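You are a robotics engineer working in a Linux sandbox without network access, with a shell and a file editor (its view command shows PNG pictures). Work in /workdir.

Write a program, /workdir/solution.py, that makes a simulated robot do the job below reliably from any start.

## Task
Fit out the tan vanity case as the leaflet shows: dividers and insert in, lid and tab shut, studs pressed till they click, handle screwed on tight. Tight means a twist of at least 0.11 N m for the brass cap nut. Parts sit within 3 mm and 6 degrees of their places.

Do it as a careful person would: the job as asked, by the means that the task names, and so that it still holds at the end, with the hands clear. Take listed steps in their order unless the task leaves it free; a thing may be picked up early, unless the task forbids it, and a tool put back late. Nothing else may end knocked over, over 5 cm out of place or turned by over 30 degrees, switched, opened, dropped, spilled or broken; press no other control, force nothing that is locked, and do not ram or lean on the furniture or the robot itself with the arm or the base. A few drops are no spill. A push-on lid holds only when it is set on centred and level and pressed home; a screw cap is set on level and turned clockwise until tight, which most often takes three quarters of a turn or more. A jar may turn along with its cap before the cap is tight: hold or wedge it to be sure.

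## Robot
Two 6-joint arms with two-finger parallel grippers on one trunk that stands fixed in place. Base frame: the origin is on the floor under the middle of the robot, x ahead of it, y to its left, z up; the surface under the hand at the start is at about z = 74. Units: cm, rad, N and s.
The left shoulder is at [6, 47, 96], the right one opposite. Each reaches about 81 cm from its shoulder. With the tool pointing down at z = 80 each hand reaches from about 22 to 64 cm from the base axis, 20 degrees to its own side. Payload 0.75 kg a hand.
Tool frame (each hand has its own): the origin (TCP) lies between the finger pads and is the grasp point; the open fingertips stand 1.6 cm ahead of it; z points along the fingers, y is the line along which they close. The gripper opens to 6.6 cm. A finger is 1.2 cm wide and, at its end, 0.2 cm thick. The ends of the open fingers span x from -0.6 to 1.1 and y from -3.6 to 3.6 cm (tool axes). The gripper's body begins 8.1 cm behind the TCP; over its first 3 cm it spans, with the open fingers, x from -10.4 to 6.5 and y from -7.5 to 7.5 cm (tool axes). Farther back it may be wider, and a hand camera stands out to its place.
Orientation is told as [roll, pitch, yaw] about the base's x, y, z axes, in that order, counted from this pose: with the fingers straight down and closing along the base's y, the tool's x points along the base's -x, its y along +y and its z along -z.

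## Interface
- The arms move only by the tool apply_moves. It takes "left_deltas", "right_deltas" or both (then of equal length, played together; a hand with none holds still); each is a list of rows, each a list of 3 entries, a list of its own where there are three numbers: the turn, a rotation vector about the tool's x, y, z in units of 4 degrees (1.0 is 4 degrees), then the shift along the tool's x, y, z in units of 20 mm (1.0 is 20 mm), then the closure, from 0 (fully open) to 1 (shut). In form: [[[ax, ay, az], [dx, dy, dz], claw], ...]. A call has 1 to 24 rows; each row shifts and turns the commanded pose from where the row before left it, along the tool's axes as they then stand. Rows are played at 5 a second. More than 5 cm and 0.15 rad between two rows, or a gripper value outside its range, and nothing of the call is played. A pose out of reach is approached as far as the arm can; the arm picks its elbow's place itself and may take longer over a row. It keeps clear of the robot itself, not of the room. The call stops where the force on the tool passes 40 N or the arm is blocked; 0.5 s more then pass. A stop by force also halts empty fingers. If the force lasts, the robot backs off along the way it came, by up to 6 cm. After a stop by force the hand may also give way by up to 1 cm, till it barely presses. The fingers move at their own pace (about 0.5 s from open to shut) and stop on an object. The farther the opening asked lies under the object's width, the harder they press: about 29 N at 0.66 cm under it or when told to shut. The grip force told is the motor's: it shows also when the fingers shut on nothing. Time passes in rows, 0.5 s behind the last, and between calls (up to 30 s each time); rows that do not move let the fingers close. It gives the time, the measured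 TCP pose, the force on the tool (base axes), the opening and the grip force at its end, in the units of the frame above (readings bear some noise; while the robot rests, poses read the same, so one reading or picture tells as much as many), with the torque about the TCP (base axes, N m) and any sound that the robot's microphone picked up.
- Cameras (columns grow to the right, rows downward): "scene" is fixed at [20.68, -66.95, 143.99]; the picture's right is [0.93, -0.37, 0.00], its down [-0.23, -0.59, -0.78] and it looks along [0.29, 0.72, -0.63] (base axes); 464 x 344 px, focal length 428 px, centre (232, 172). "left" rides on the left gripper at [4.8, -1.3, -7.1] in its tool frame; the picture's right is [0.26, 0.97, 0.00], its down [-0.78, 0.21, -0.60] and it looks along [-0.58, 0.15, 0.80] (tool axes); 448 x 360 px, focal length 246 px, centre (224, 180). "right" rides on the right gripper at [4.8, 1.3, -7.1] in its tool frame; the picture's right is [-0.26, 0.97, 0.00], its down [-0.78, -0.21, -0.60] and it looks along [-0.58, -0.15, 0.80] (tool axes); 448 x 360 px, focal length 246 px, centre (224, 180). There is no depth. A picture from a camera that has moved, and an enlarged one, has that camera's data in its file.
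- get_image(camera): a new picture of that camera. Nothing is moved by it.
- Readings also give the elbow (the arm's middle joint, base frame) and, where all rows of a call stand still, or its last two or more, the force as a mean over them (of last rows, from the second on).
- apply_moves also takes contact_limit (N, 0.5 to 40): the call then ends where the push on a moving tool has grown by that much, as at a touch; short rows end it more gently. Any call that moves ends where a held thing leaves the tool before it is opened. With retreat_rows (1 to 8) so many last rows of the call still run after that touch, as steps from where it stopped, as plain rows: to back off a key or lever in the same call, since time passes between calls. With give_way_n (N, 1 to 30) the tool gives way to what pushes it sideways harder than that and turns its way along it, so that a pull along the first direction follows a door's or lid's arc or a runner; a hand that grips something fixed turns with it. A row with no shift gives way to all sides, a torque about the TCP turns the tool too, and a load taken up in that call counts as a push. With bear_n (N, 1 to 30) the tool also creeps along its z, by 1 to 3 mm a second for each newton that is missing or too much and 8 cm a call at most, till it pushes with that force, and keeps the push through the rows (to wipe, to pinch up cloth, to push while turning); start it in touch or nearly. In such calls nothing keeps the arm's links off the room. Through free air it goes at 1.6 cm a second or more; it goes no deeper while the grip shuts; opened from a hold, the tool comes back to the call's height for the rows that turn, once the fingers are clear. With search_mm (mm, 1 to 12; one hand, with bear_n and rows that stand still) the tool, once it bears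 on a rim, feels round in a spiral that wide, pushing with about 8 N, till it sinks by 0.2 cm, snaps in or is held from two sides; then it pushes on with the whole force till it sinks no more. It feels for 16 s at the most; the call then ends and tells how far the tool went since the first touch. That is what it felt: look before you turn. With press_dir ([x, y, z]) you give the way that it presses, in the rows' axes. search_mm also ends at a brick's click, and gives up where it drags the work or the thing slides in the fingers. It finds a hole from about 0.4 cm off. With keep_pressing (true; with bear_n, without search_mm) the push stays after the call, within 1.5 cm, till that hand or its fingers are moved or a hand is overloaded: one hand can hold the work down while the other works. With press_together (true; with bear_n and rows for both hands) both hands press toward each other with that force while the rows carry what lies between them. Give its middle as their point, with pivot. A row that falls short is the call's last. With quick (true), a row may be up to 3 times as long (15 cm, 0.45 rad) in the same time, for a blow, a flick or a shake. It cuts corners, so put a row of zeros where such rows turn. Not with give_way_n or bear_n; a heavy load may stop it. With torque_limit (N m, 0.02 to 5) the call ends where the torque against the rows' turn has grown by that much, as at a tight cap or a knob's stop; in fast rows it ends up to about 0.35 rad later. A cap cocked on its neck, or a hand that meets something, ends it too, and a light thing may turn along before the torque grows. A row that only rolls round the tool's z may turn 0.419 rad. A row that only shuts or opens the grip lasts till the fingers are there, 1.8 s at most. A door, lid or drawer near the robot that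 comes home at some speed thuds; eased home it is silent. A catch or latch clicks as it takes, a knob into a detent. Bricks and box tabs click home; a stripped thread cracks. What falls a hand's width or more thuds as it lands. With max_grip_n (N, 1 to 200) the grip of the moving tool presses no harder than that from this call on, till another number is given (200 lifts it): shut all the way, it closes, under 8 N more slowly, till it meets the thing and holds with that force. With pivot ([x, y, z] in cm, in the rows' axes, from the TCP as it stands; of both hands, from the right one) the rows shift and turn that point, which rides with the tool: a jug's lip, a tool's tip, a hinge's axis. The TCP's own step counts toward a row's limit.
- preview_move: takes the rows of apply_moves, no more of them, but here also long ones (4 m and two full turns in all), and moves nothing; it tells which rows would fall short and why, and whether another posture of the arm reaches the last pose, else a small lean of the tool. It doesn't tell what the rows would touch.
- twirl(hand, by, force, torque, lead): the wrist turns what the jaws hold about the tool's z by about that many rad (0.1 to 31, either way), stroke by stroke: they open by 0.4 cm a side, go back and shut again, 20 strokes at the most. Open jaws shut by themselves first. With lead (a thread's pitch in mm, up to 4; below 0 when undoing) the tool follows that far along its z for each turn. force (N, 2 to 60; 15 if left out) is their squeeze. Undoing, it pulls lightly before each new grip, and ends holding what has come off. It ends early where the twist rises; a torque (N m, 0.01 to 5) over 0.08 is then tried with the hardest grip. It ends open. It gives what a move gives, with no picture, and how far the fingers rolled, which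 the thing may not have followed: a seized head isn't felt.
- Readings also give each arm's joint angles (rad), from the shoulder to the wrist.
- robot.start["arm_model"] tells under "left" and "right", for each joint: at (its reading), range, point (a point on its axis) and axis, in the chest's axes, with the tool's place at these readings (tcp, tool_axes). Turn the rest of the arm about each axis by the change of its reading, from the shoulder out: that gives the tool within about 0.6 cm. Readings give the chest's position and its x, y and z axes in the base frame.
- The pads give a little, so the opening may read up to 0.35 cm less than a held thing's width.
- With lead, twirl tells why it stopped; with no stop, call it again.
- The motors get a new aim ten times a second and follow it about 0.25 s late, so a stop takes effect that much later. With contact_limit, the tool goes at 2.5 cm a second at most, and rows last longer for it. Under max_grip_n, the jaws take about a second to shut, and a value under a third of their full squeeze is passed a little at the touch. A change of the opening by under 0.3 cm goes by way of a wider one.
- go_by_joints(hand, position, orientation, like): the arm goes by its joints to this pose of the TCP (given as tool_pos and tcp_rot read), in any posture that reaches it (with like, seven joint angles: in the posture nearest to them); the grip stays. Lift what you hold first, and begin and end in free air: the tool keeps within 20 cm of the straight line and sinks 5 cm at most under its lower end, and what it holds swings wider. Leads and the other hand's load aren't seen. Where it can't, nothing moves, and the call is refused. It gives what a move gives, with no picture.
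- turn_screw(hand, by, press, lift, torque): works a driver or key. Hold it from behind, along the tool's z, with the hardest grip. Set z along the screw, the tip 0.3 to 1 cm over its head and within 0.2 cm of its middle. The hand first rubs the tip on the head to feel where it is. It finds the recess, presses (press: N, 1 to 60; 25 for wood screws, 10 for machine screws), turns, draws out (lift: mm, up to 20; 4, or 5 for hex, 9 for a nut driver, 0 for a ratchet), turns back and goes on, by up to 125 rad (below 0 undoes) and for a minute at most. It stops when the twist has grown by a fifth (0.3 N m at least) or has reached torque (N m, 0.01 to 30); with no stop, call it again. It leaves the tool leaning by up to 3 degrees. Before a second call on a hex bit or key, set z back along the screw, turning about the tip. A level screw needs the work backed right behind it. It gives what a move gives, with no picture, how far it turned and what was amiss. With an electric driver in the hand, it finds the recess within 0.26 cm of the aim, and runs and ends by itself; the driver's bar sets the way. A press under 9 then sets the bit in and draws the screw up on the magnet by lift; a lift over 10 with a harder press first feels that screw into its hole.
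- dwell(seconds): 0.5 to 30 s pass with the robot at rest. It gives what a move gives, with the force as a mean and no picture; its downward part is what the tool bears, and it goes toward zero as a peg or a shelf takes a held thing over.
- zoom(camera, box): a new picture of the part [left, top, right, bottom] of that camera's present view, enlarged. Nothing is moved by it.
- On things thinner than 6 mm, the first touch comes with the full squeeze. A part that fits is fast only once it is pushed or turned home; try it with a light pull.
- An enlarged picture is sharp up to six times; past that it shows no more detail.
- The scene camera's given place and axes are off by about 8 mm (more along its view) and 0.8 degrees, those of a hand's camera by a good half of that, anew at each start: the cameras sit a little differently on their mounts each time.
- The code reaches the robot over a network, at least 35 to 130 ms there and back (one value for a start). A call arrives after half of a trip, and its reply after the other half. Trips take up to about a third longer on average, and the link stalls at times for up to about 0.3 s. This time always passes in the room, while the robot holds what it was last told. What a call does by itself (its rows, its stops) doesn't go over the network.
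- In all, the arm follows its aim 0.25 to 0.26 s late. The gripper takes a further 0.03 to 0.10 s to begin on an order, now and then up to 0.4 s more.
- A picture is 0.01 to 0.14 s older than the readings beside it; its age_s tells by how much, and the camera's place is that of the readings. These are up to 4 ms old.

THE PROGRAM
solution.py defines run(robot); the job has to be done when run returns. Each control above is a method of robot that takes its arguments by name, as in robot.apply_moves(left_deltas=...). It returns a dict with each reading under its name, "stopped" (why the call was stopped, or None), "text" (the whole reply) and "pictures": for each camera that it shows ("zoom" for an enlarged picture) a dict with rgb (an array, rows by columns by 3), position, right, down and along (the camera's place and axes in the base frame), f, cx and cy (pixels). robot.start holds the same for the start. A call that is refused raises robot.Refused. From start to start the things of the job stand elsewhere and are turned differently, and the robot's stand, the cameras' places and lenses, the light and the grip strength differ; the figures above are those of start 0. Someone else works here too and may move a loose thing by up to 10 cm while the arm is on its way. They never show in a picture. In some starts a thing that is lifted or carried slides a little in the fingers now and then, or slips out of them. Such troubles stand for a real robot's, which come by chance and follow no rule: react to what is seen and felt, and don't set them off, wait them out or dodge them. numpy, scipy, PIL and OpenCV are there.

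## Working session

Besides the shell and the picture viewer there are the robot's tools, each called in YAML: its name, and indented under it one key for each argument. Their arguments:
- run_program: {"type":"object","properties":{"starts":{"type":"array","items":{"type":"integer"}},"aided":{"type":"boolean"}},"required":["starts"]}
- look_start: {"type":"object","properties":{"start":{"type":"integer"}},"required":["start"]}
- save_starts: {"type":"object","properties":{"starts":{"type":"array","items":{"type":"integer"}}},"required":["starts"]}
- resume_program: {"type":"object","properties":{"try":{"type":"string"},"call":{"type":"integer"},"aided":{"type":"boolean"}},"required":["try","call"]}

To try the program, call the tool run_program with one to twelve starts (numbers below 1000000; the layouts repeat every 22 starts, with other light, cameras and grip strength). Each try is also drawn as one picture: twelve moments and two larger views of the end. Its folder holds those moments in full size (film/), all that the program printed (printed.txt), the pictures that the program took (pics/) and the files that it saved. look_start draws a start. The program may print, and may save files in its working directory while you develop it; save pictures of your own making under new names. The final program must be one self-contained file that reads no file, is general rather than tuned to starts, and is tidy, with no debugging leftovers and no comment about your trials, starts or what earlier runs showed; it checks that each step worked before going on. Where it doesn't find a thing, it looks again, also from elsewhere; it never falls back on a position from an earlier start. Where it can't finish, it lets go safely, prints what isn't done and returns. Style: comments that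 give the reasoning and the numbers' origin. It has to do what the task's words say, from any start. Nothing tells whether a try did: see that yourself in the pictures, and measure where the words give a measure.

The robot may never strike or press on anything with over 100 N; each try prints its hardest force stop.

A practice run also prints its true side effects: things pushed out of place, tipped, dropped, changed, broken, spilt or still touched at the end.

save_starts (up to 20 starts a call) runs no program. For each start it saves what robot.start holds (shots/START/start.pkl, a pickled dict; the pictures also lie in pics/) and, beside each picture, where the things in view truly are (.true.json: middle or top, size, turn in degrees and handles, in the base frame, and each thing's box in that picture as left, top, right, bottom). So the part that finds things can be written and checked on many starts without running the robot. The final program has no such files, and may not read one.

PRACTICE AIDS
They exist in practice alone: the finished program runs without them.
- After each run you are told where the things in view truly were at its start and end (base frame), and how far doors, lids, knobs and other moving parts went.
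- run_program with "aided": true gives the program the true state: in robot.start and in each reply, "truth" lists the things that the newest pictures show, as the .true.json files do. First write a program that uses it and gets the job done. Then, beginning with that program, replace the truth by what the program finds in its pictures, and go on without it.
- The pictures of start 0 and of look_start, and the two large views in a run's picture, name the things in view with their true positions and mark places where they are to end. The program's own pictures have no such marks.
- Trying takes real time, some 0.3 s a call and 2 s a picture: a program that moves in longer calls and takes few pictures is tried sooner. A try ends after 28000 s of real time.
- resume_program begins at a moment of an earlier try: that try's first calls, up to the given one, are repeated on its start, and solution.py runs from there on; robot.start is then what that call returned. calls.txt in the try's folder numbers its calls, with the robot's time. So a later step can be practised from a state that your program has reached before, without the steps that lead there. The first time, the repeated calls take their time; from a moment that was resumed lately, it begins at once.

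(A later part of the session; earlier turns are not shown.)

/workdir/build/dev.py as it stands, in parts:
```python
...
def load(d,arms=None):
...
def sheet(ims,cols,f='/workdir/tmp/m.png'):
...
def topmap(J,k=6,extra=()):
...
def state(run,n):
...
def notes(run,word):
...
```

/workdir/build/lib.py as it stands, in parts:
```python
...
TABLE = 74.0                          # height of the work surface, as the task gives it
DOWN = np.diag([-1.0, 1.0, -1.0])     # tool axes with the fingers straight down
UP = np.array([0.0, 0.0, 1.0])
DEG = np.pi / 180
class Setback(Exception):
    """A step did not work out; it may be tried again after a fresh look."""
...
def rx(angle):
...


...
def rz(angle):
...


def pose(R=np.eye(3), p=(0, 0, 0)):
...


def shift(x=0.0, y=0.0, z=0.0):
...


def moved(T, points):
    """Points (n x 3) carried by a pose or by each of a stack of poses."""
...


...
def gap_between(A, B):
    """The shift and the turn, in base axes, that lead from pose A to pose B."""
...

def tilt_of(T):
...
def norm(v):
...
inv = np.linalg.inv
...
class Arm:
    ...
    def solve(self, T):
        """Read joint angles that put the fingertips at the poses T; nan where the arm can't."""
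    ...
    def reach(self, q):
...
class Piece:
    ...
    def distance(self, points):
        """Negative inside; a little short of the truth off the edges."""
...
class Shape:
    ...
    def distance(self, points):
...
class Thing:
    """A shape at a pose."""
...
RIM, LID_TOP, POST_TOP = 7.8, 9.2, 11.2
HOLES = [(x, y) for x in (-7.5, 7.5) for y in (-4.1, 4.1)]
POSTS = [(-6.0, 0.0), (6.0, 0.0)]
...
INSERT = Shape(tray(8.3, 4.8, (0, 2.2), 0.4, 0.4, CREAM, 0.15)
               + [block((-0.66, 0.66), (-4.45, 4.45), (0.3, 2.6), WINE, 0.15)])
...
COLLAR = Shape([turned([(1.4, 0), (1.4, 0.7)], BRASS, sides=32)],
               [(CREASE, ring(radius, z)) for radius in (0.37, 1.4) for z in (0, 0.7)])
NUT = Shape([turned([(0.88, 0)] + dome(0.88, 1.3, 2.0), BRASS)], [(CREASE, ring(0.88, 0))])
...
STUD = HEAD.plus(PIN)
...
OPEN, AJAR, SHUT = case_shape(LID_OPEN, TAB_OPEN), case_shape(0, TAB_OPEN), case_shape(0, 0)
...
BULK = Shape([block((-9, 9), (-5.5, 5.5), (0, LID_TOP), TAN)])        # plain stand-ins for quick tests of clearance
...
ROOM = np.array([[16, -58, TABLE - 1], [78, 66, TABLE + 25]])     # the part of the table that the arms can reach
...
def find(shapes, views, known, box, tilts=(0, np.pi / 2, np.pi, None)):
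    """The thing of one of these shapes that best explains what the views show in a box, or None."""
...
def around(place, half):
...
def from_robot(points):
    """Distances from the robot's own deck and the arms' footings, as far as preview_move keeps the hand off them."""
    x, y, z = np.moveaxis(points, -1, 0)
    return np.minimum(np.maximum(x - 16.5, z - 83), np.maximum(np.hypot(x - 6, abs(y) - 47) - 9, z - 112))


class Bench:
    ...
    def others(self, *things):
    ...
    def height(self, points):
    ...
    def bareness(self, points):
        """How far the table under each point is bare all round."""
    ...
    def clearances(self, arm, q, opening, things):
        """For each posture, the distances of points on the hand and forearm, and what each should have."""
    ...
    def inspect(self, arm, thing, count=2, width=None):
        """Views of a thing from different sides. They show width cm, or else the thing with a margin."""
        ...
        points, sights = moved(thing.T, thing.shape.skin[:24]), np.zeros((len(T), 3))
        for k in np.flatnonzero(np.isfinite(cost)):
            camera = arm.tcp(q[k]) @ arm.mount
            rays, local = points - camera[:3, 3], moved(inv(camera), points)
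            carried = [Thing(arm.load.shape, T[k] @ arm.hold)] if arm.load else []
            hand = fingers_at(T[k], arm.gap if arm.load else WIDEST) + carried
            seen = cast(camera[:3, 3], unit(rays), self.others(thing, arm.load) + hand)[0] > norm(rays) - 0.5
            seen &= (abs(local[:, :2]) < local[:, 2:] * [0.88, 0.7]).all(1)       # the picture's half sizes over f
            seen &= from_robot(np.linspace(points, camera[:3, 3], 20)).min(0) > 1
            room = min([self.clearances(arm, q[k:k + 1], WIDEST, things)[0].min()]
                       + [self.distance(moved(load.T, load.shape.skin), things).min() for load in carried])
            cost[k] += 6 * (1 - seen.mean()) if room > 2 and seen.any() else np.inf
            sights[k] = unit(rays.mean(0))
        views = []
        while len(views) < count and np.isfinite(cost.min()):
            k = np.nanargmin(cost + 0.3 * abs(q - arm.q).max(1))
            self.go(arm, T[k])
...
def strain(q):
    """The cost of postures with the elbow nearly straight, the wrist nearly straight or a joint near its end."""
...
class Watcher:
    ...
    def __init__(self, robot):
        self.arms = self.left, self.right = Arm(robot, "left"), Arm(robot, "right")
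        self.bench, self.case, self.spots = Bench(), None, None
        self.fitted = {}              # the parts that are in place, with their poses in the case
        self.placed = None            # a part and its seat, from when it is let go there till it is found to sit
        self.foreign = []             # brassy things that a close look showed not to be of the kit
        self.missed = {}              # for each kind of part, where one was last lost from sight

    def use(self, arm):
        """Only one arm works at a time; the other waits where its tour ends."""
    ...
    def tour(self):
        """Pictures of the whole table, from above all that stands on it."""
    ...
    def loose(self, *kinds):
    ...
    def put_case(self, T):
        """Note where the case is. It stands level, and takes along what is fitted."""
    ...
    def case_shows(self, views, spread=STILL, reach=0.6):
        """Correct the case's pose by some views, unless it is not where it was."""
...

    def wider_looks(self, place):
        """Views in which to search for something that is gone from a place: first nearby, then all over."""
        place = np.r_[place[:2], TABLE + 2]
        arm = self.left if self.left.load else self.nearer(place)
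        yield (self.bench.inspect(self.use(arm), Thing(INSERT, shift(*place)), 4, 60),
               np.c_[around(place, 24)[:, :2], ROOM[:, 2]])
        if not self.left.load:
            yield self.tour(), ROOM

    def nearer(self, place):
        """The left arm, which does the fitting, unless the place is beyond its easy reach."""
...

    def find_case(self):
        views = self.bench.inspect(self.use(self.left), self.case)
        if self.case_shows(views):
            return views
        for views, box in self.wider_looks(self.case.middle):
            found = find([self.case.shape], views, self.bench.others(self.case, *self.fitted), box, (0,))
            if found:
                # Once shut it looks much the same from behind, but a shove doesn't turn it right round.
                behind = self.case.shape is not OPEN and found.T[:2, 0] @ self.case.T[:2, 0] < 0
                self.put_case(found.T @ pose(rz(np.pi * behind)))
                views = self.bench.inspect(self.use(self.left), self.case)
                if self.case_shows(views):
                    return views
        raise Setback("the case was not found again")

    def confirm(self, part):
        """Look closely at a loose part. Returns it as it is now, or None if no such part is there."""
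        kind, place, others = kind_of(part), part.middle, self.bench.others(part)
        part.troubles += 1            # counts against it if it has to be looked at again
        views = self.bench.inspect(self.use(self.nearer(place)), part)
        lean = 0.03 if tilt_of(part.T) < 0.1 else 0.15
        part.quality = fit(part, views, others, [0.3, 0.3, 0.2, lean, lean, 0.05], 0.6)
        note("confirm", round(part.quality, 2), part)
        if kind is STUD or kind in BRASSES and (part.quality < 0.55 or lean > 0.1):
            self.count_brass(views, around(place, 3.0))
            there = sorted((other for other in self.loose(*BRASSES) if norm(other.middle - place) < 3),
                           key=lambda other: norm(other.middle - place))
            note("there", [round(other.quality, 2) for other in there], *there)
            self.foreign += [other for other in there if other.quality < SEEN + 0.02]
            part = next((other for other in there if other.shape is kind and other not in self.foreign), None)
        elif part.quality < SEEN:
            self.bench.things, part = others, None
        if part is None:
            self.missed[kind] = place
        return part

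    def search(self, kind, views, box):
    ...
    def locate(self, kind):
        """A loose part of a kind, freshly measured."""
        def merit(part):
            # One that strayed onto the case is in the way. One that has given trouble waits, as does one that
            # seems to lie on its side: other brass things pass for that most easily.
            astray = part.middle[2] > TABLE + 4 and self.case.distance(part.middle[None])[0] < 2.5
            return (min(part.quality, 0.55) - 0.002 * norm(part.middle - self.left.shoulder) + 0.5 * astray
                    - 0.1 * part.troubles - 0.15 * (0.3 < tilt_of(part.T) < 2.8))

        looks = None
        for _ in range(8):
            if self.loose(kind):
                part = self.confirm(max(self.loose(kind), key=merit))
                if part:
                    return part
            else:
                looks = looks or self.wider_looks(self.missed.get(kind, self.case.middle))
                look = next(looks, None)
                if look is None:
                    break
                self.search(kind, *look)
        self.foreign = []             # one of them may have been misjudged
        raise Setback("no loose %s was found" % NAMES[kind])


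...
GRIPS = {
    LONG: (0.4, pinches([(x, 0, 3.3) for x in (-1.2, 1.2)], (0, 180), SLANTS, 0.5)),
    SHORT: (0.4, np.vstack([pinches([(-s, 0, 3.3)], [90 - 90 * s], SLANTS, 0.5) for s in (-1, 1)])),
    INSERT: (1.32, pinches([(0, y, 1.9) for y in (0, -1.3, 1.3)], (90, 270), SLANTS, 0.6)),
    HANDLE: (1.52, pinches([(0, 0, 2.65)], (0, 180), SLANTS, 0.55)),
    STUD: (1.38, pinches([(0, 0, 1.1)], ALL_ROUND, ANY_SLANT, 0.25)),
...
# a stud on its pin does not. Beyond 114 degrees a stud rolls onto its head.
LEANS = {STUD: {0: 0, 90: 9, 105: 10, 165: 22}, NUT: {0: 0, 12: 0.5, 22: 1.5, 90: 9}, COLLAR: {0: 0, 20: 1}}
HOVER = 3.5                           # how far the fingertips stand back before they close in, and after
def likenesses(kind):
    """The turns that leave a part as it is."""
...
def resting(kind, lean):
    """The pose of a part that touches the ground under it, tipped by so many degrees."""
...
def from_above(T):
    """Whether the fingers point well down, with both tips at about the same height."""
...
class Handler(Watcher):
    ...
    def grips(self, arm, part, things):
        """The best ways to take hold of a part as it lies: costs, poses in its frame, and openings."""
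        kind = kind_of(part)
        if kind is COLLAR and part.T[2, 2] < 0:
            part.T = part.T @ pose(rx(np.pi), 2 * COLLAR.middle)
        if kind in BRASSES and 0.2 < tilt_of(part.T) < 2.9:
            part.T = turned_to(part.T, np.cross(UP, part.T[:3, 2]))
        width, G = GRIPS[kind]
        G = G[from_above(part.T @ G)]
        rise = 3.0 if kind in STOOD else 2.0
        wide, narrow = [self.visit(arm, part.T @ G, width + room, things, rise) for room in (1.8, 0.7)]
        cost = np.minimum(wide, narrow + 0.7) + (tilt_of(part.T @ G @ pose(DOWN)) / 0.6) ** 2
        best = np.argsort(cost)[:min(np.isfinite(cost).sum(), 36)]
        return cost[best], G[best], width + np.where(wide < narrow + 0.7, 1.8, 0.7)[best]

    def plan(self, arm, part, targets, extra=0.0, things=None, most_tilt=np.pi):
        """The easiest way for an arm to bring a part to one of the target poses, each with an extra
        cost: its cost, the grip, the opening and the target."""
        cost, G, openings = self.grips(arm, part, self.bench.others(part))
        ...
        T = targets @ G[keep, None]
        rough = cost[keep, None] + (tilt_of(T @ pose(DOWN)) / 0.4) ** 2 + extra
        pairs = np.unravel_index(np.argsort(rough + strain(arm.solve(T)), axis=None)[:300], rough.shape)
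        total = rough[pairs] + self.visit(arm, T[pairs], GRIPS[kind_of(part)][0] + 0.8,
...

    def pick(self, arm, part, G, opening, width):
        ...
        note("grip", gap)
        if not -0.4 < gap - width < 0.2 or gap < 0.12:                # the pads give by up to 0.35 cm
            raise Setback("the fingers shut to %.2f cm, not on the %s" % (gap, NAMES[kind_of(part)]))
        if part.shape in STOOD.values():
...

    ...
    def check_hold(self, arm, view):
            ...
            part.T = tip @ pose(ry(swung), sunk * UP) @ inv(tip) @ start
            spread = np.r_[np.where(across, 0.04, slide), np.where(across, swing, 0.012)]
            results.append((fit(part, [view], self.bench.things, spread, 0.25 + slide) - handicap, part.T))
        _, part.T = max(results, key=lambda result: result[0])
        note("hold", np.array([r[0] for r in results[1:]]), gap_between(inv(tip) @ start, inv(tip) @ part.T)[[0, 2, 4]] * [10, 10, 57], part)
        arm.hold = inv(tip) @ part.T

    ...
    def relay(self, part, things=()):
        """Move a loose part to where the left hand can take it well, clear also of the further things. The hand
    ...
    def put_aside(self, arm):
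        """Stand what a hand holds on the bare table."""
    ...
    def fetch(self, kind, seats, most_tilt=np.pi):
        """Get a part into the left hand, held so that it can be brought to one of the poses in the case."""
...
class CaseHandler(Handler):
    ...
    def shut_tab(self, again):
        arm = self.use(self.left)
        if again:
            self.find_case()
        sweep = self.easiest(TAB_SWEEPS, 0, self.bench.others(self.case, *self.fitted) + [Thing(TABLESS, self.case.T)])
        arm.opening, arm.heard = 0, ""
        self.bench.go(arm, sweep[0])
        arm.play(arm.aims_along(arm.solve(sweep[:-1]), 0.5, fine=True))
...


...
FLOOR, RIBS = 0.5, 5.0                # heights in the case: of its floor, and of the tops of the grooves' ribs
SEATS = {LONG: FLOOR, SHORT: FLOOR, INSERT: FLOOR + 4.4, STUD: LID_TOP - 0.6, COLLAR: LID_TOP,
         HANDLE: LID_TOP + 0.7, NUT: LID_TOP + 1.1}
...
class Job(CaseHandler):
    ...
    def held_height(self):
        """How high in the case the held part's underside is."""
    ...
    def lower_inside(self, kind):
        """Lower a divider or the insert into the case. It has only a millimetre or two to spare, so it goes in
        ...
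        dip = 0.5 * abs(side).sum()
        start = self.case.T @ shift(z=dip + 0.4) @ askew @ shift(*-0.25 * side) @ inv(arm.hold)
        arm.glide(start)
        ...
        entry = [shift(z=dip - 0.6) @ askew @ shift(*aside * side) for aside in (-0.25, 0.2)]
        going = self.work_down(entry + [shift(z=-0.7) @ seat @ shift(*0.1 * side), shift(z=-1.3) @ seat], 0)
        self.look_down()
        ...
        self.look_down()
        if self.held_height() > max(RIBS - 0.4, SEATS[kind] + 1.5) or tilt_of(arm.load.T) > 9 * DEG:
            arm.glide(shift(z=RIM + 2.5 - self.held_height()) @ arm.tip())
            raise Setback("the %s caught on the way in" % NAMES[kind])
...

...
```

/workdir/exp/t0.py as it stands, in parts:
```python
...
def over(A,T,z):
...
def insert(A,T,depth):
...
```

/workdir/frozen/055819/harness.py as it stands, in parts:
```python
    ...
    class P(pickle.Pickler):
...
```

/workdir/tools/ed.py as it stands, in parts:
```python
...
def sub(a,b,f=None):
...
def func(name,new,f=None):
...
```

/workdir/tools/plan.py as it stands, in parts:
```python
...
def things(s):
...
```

View /workdir/tmp/m.png

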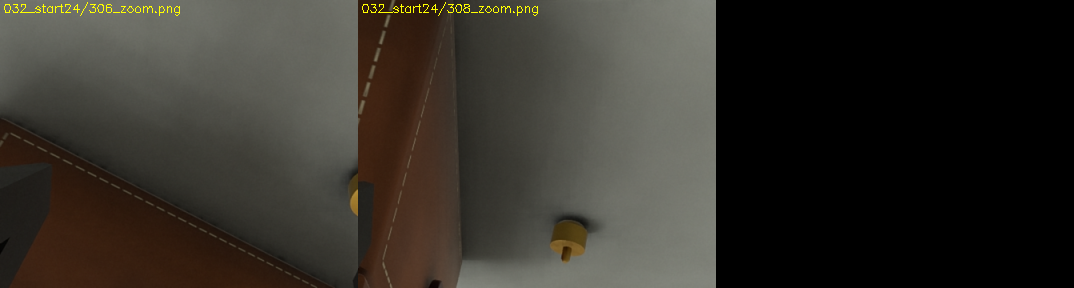

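```bash
cd /workdir; python - <<'E'
import sys; sys.path.insert(0,'/workdir/tools')
from ed import *
sub('''    """Distances from the robot's own deck and the arms' footings, as far as preview_move keeps the hand off them."""''','''    """Distances from the robot's own deck and the arms' footings. Their sizes are those by which preview_move keeps
    the hand off them, and a cm more, since the calibration may shift the whole scene by that much."""''')
sub("np.maximum(x - 16.5, z - 83), np.maximum(np.hypot(x - 6, abs(y) - 47) - 9, z - 112)","np.maximum(x - 17.5, z - 84), np.maximum(np.hypot(x - 6, abs(y) - 47) - 9, z - 112)")
sub("from_robot(np.linspace(points, camera[:3, 3], 20)).min(0) > 1","from_robot(np.linspace(points, camera[:3, 3], 20)).min(0) > 0.3")
func('wider_looks','''
    def glimpse(self, thing, count=2, width=None):
        """Views of a thing, or none if no arm gets any. The left arm, which does the fitting, takes them unless the
        thing is beyond its easy reach."""
        spans = [norm((thing.middle - arm.shoulder)[:2]) for arm in self.arms]
        for arm in [self.left] if self.left.load else self.arms[::1 if spans[0] < max(62, spans[1]) else -1]:
            try:
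                return self.bench.inspect(self.use(arm), thing, count, width)
            except Setback as setback:
                print("looking: %s" % setback)
        return []

    def look_round(self, place):
        """Views and a box in which to search for something that is gone from a place."""
        place = np.r_[place[:2], TABLE + 2]
        return self.glimpse(Thing(INSERT, shift(*place)), 4, 60), np.c_[around(place, 22)[:, :2], ROOM[:, 2]]
''')
func('nearer','')
func('find_case','''
    def find_case(self):
        """Measure where the case is. If it is gone, search nearby and then all over."""
        looks = [lambda: self.look_round(self.case.middle)] + [lambda: (self.tour(), ROOM)] * (not self.left.load)
        while not self.case_shows(self.bench.inspect(self.use(self.left), self.case)):
            if not looks:
                raise Setback("the case was not found again")
            views, box = looks.pop(0)()
            found = find([self.case.shape], views, self.bench.others(self.case, *self.fitted), box, (0,))
            if found:
                # Once shut it looks much the same from behind, but a shove doesn't turn it right round.
                behind = self.case.shape is not OPEN and found.T[:2, 0] @ self.case.T[:2, 0] < 0
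                self.put_case(found.T @ pose(rz(np.pi * behind)))
''')
sub('''        views = self.bench.inspect(self.use(self.nearer(place)), part)
''','''        views, trusted = self.glimpse(part), part.quality > 0.45
''')
sub('''        if part is None:
            self.missed[kind] = place
''','''        if part is None and trusted:
            self.missed[kind] = place
''')
sub('''        looks = None
        for _ in range(8):
            if self.loose(kind):
                part = self.confirm(max(self.loose(kind), key=merit))
                if part:
                    return part
            else:
                looks = looks or self.wider_looks(self.missed.get(kind, self.case.middle))
                look = next(looks, None)
                if look is None:
                    break
                self.search(kind, *look)
''','''        toured = False
        for _ in range(12):
            if kind in self.missed:
                self.search(kind, *self.look_round(self.missed.pop(kind)))
            if self.loose(kind):
                part = self.confirm(max(self.loose(kind), key=merit))
                if part:
                    return part
            elif toured:
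                break
            else:
                self.search(kind, self.tour(), ROOM)
                toured = True
''')
sub('''        width, G = GRIPS[kind]
        G = G[from_above''','''        width, G = GRIPS[kind]
        if kind in (STUD, NUT) and abs(part.T[2, 2]) < 0.4:           # on its side, it can also be pinched askew
            middle = shift(*kind.pieces[0].middle)
            G = np.vstack([middle @ pose(rx(skew * DEG)) @ inv(middle) @ G for skew in (0, 25, -25, 48, -48)])
        G = G[from_above''')
sub('''+ (tilt_of(part.T @ G @ pose(DOWN)) / 0.6) ** 2
        best = np.argsort(cost)[:min(np.isfinite(cost).sum(), 36)]''','''+ (tilt_of(part.T @ G @ pose(DOWN)) / 0.6) ** 2 + 6 * abs(G[:, 2, 1])
        for T in self.failed_grips:
            cost += 8 * (norm(gap_between(T, part.T @ G) * [1, 1, 1, 3, 3, 3]) < 2) if len(G) else 0
        best = np.argsort(cost)[:min(np.isfinite(cost).sum(), 48)]''')
sub('''        rough = cost[keep, None] + (tilt_of(T @ pose(DOWN)) / 0.4) ** 2 + extra
''','''        rough = cost[keep, None] + np.where(from_above(T), (tilt_of(T @ pose(DOWN)) / 0.4) ** 2, np.inf) + extra
''')
sub('''        if not -0.4 < gap - width < 0.2 or gap < 0.12:                # the pads give by up to 0.35 cm
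''','''        if not -0.4 < gap - width < 0.2 + 0.6 * abs(G[2, 1]) or gap < 0.12:       # the pads give by up to 0.35 cm
            self.failed_grips.append(part.T @ G)
''')
sub('''        self.missed = {} ''','''        self.failed_grips = []        # fingertip poses at which the fingers did not get hold
        self.missed = {} ''')
sub("165: 22}","165: 45}")
# insert
sub('''            spread = np.r_[np.where(across, 0.04, slide), np.where(across, swing, 0.012)]
''','''            spread = np.r_[np.where(across, 0.04, slide), np.where(across, swing, 0.012)]
            if part.shape is INSERT:  # its roll looks the same all along, so the picture can't tell a shift that way
                spread[1] = 0.03
''')
sub('''        start = self.case.T @ shift(z=dip + 0.4) @ askew @ shift(*-0.25 * side) @ inv(arm.hold)''','''        side[1] *= 1.4                # across the case, the insert's place in the fingers is known less well
        start = self.case.T @ shift(z=dip + 0.4) @ askew @ shift(*-0.25 * side) @ inv(arm.hold)''')
sub("[shift(z=-0.7) @ seat @ shift(*0.1 * side), shift(z=-1.3) @ seat]","[shift(z=-0.7) @ seat @ shift(*0.16 * side), shift(z=-1.3) @ seat]")
sub('''        if self.held_height() > max(RIBS - 0.4, SEATS[kind] + 1.5) or tilt_of(arm.load.T) > 9 * DEG:
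''','''        underside = moved(inv(self.case.T) @ arm.load.T, kind.corners[kind.corners[:, 2] < 0.01])
        if underside[:, 2].max() > (RIM - 0.7 if kind is INSERT else RIBS - 0.2):
''')
sub('''            if again:
                self.find_case()
            self.lower_inside(kind)''','''            if again:
                if self.left.load and kind is INSERT:   # it blocks the camera's view
                    self.put_aside(self.left)
                self.find_case()
            self.lower_inside(kind)''')
E
cat > tools/top.py <<'E'
# planner test: toppled brass parts at random places near where parts lay
from dev import *
K=int(os.environ['K']); rng=np.random.default_rng(K); kind={'S':STUD,'N':NUT,'C':COLLAR}[os.environ.get('KIND','S')]; res=[]; t0=time.time()
for s in [23,24,26,27,28,29,30,31,32,33][K::2]:
    r='032_start%d'%s; n=[n for n,l in notes(r,'=====') if 'stud 1' in l][0]; J=state(r,n); J.failed_grips=[]; P=[p.middle for p in J.loose(kind) if p.quality>.55]
    for trial in range(int(os.environ.get('N',12))):
        while 1:
            c=P[rng.integers(len(P))]+rz(rng.uniform(0,7))[0]*rng.uniform(4,10); c[2]=75
            if c[0]>19 and J.bench.height(c[None])[0]<=1 and J.bench.distance(c[None]+UP*J.bench.height(c[None]),J.bench.things)>.8 and Thing(BULK,J.case.T).distance(c[None])>.8: break
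        lean=rng.choice({STUD:[90,90,163,180],NUT:[0,88],COLLAR:[0]}[kind]); p=Thing(kind,pose(rz(rng.uniform(0,7)),[*c[:2],74+np.ceil(J.bench.height(c[None])[0])])@resting(kind,lean)); J.bench.things.append(p); ev=[]; T0=p.T
        lib.note=lambda *a:ev.append('%s%.0f>%.0f'%(a[1][0],a[2],a[4]) if a[0]=='relay' else '%.0f'%a[1])
        J.locate=lambda k:p; J.lift=lambda arm,part,G,o:ev.append('x'*int(abs(G[2,1])>.1))
        def sd(arm,T):
            l=tilt_of(T)/DEG; p.T=pose(rz(np.arctan2(T[1,2],T[0,2])),[*T[:2,3],74])@resting(kind,0 if l<45 else 90 if l<115 else 163)
        J.set_down=sd
        try: J.fetch(kind,shift(*(HOLES[trial%4] if kind is STUD else POSTS[trial%2]),LID_TOP+2*(kind is not STUD))@likenesses(kind),(1 if kind is NUT else 50)*DEG); res.append(sum('>' in e for e in ev))
        except Setback as e: res.append(-1); print(s,c[:2].round(1),lean,T0[:2,2].round(1),'d',[round(float(norm((c-a.shoulder)[:2]))) for a in J.arms],'case',Thing(BULK,J.case.T).distance(c[None],9).round(1),'bare',J.bench.bareness(c[None]).round(1),' '.join(ev))
        J.bench.things.remove(p)
print(np.bincount(np.array(res)+1),time.time()-t0)
E
cat > tools/two <<'E'
#!/bin/bash
cd /workdir; tools/mk; cd build; export OMP_NUM_THREADS=1 OPENBLAS_NUM_THREADS=1
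K=0 python - <../tools/$1.py > ../tmp/b0 2>&1 &  K=1 python - <../tools/$1.py > ../tmp/b1 2>&1; wait; cat ../tmp/b0 ../tmp/b1
E
chmod +x tools/two; tools/two top
```

```text
23 [72.7 12.9] 163 [-0.1 -0.3] d [75, 90] case [9] bare [4.8] inf
23 [59.7 13.2] 90 [-0. -1.] d [63, 81] case [9] bare [5.7] inf
23 [40.1 10.6] 180 [0. 0.] d [50, 67] case [4] bare [9.1] inf l47>165  inf l45>165  inf l45>165  inf l45>165 
23 [58.8 16.9] 163 [-0.3 -0.1] d [61, 83] case [5] bare [3.3] inf
23 [69.8 12.4] 180 [-0. -0.] d [73, 87] case [9] bare [6.1] inf
26 [66.7 -9.9] 90 [ 0.7 -0.7] d [83, 71] case [9] bare [8.5] inf
26 [ 71.9 -16.6] 90 [0.9 0.4] d [92, 73] case [9] bare [5.6] inf
28 [ 31.3 -15.9] 180 [-0. -0.] d [68, 40] case [9] bare [6.4] inf r46>165  inf l46>165  inf l46>165  inf l46>165 
28 [31.4 -3.8] 180 [-0.  0.] d [57, 50] case [9] bare [-0.5] inf l46>165  inf l46>165  inf l46>165  inf l46>165 
30 [63.8 -5. ] 90 [0.9 0.4] d [78, 71] case [9] bare [8.5] inf
32 [60.2  6.3] 180 [-0.  0.] d [68, 76] case [9] bare [11.5] inf
[11  0 39  8  2] 47.67350912094116
27 [66.5 -4.3] 163 [-0.1  0.3] d [79, 74] case [9] bare [10.] inf
27 [50.8  4.3] 163 [0.3 0. ] d [62, 68] case [9] bare [7.8] inf l47>165  inf l46>165  inf l46>165  inf l46>165 
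27 [ 71.5 -12.2] 180 [-0.  0.] d [88, 74] case [9] bare [6.] inf
33 [65.9  5.8] 90 [-0.7 -0.8] d [73, 80] case [9] bare [11.6] inf
33 [69.8  9. ] 90 [-0.2  1. ] d [74, 85] case [9] bare [7.7] inf
[ 5  0 41 14] 53.13814043998718
```

```bash
cd /workdir/build; python - <<'E'
from dev import *
def mk(s,c,lean,hd=0):
    r='032_start%d'%s; n=[n for n,l in notes(r,'=====') if 'stud 1' in l][0]; J=state(r,n); J.failed_grips=[]
    p=Thing(STUD,pose(rz(hd),[*c,74])@resting(STUD,lean)); J.bench.things.append(p); return J,p
J,p=mk(28,(31.3,-15.9),180)
lib.note=lambda *a:print(a); J.lift=lambda *a:None
def sd(arm,T): p.T=T
J.set_down=sd; J.relay(p)
pl=J.plan
def plan(arm,part,targets,extra,things):
    c,G,o=J.grips(arm,part,J.bench.others(part)); print(arm.name,c.round(0),(tilt_of(G@pose(DOWN))/DEG).round(),extra.reshape(4,-1).min(1),np.isfinite(extra.reshape(4,-1)).sum(1)); print(targets[:240:12,:2,3].round().tolist()); return pl(arm,part,targets,extra,things)
J.plan=plan; J.relay(p); a=topmap(J,5)
J,p=mk(32,(60.2,6.3),180); A=J.left; w,G=GRIPS[STUD]; G=G[from_above(p.T@G)]; T=p.T@G; ok=np.isfinite(strain(A.solve(T))); d,w=J.bench.clearances(A,A.solve(T[ok]),2.1,J.bench.others(p)); r=(d+.3)/(w+.3); print(tilt_of(T[ok]@pose(DOWN))/DEG,r.min(1),r.argmin(1),strain(A.solve(T[ok])))
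sheet([a,topmap(J,5)],2)
E
```

```text
('relay', 'right', np.float64(18.913009702279204), array([36.  ,  4.  , 75.02]), np.float64(105.0), np.float64(140.0))
left [ 0.  0.  0.  0.  1.  1.  1.  2.  2.  2.  3.  3.  3.  3.  3.  3.  3.  3.  3.  4.  4.  5.  5.  5.  5.  6.  6.  6.  6.  8.  8. 10. 25. 45.] [115. 115.  90.  90. 130. 130. 140. 140. 150.  65. 113. 113. 113. 113.  90.  90.  90. 126. 126. 134. 126. 126. 106. 106.  90.  90.  90.  90. 142. 115. 115.  74. 121. 125.] [ 0.44  9.97 10.97 45.72] [240  65  65 118]
[[28.0, 16.0], [44.0, 10.0], [30.0, 20.0], [30.0, 24.0], [30.0, 18.0], [30.0, 16.0], [26.0, 18.0], [30.0, 30.0], [26.0, 10.0], [26.0, 2.0], [32.0, 30.0], [26.0, 30.0], [36.0, 44.0], [30.0, 32.0], [42.0, 46.0], [34.0, 44.0], [58.0, 42.0], [32.0, 22.0], [54.0, 46.0], [56.0, 46.0]]
right [ 0.  0.  1.  1.  1.  2.  2.  3.  3.  3.  3.  4.  5.  5.  6.  6.  6.  7.  8. 10. 17.] [115. 115. 130. 130. 140. 140. 150. 113. 126. 126. 126. 134. 106. 106. 115. 115. 142. 134. 121. 134. 142.] [ 0.48  9.59 10.59 45.66] [240  52  52 113]
[[26.0, 4.0], [24.0, 2.0], [26.0, 8.0], [28.0, 0.0], [28.0, 6.0], [24.0, 10.0], [26.0, -8.0], [28.0, 10.0], [26.0, 14.0], [30.0, 12.0], [44.0, 6.0], [34.0, 10.0], [44.0, 8.0], [42.0, 8.0], [26.0, 18.0], [28.0, 18.0], [38.0, 12.0], [42.0, 12.0], [44.0, 12.0], [40.0, 14.0]]
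('relay', 'left', np.float64(10.164307654253111), array([26.  ,  2.  , 74.69]), np.float64(89.99999999999999), np.float64(89.99999999999999))
[50. 50. 40. 30. 50. 40. 50. 40. 50. 40. 30. 50. 40. 30.] [ 0.2   0.09  0.38  0.21  0.09  0.12 -0.82  0.13 -0.82 -0.13 -0.03 -0.82 -0.25 -0.03] [123  66  92 104  66 142 108 138 108  76 137  61  95 137] [0.   2.   0.25 0.18 0.08 0.   0.   0.16 2.03 0.62 1.71 0.08 0.   0.32]
```

View /workdir/tmp/m.png

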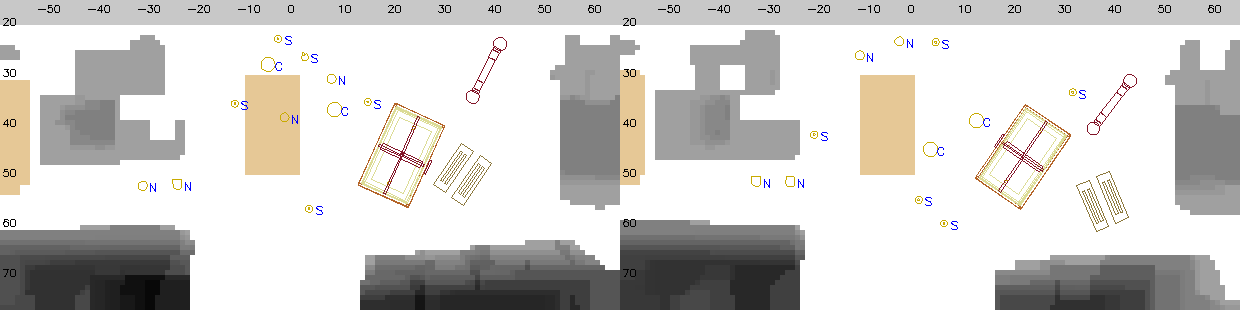

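```bash
cd /workdir; ls; wc -l src/*; cat tools/mk; cat tools/dev; cat tools/fk; cat tools/two
```

```text
build
exp
frozen
pics
runs
shots
solution.py
src
start0
tmp
tools
    89 src/00_head.py
   285 src/10_arm.py
    58 src/20_view.py
   108 src/30_calib.py
   152 src/40_shapes.py
    73 src/45_kit.py
   133 src/50_fit.py
   159 src/55_find.py
   197 src/60_bench.py
   231 src/65_sight.py
   228 src/70_hands.py
   274 src/75_case.py
   343 src/80_job.py
  2330 total
#!/bin/bash
cd /workdir; cat src/*.py > build/lib.py
#!/bin/bash
# freeze the library and write a development solution.py:  tools/dev "<python expr options>"
cd /workdir; tools/mk; d=/workdir/frozen/$(date +%H%M%S); mkdir -p $d; cp build/lib.py build/harness.py $d/
cat > solution.py <<F
import os,sys
for k in ('OMP_NUM_THREADS','OPENBLAS_NUM_THREADS','MKL_NUM_THREADS'): os.environ[k]='1'
sys.path.insert(0,'$d')
import harness
S=int(os.getcwd().split("start")[-1].split("_")[0]) if "start" in os.getcwd() else -1
def run(robot): harness.job(robot,$1)
F
python -c "import ast;ast.parse(open('build/lib.py').read())" && python -m pyflakes build/lib.py 2>/dev/null | grep -v "'note'"
echo $d
#!/bin/bash
cd /workdir; tools/mk; cd build; export OMP_NUM_THREADS=1 OPENBLAS_NUM_THREADS=1
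a=; b=; for s in "$@"; do f=$(ls /workdir/runs/*_start$s/ck_00[78]?.pkl | sort -t/ -k4,4r -k5,5 | head -1); t="$a $f"; a=$b; b=$t; done
CK="$a" python - <../tools/fake.py & CK="$b" python - <../tools/fake.py; wait
#!/bin/bash
cd /workdir; tools/mk; cd build; export OMP_NUM_THREADS=1 OPENBLAS_NUM_THREADS=1
K=0 python - <../tools/$1.py > ../tmp/b0 2>&1 &  K=1 python - <../tools/$1.py > ../tmp/b1 2>&1; wait; cat ../tmp/b0 ../tmp/b1
```

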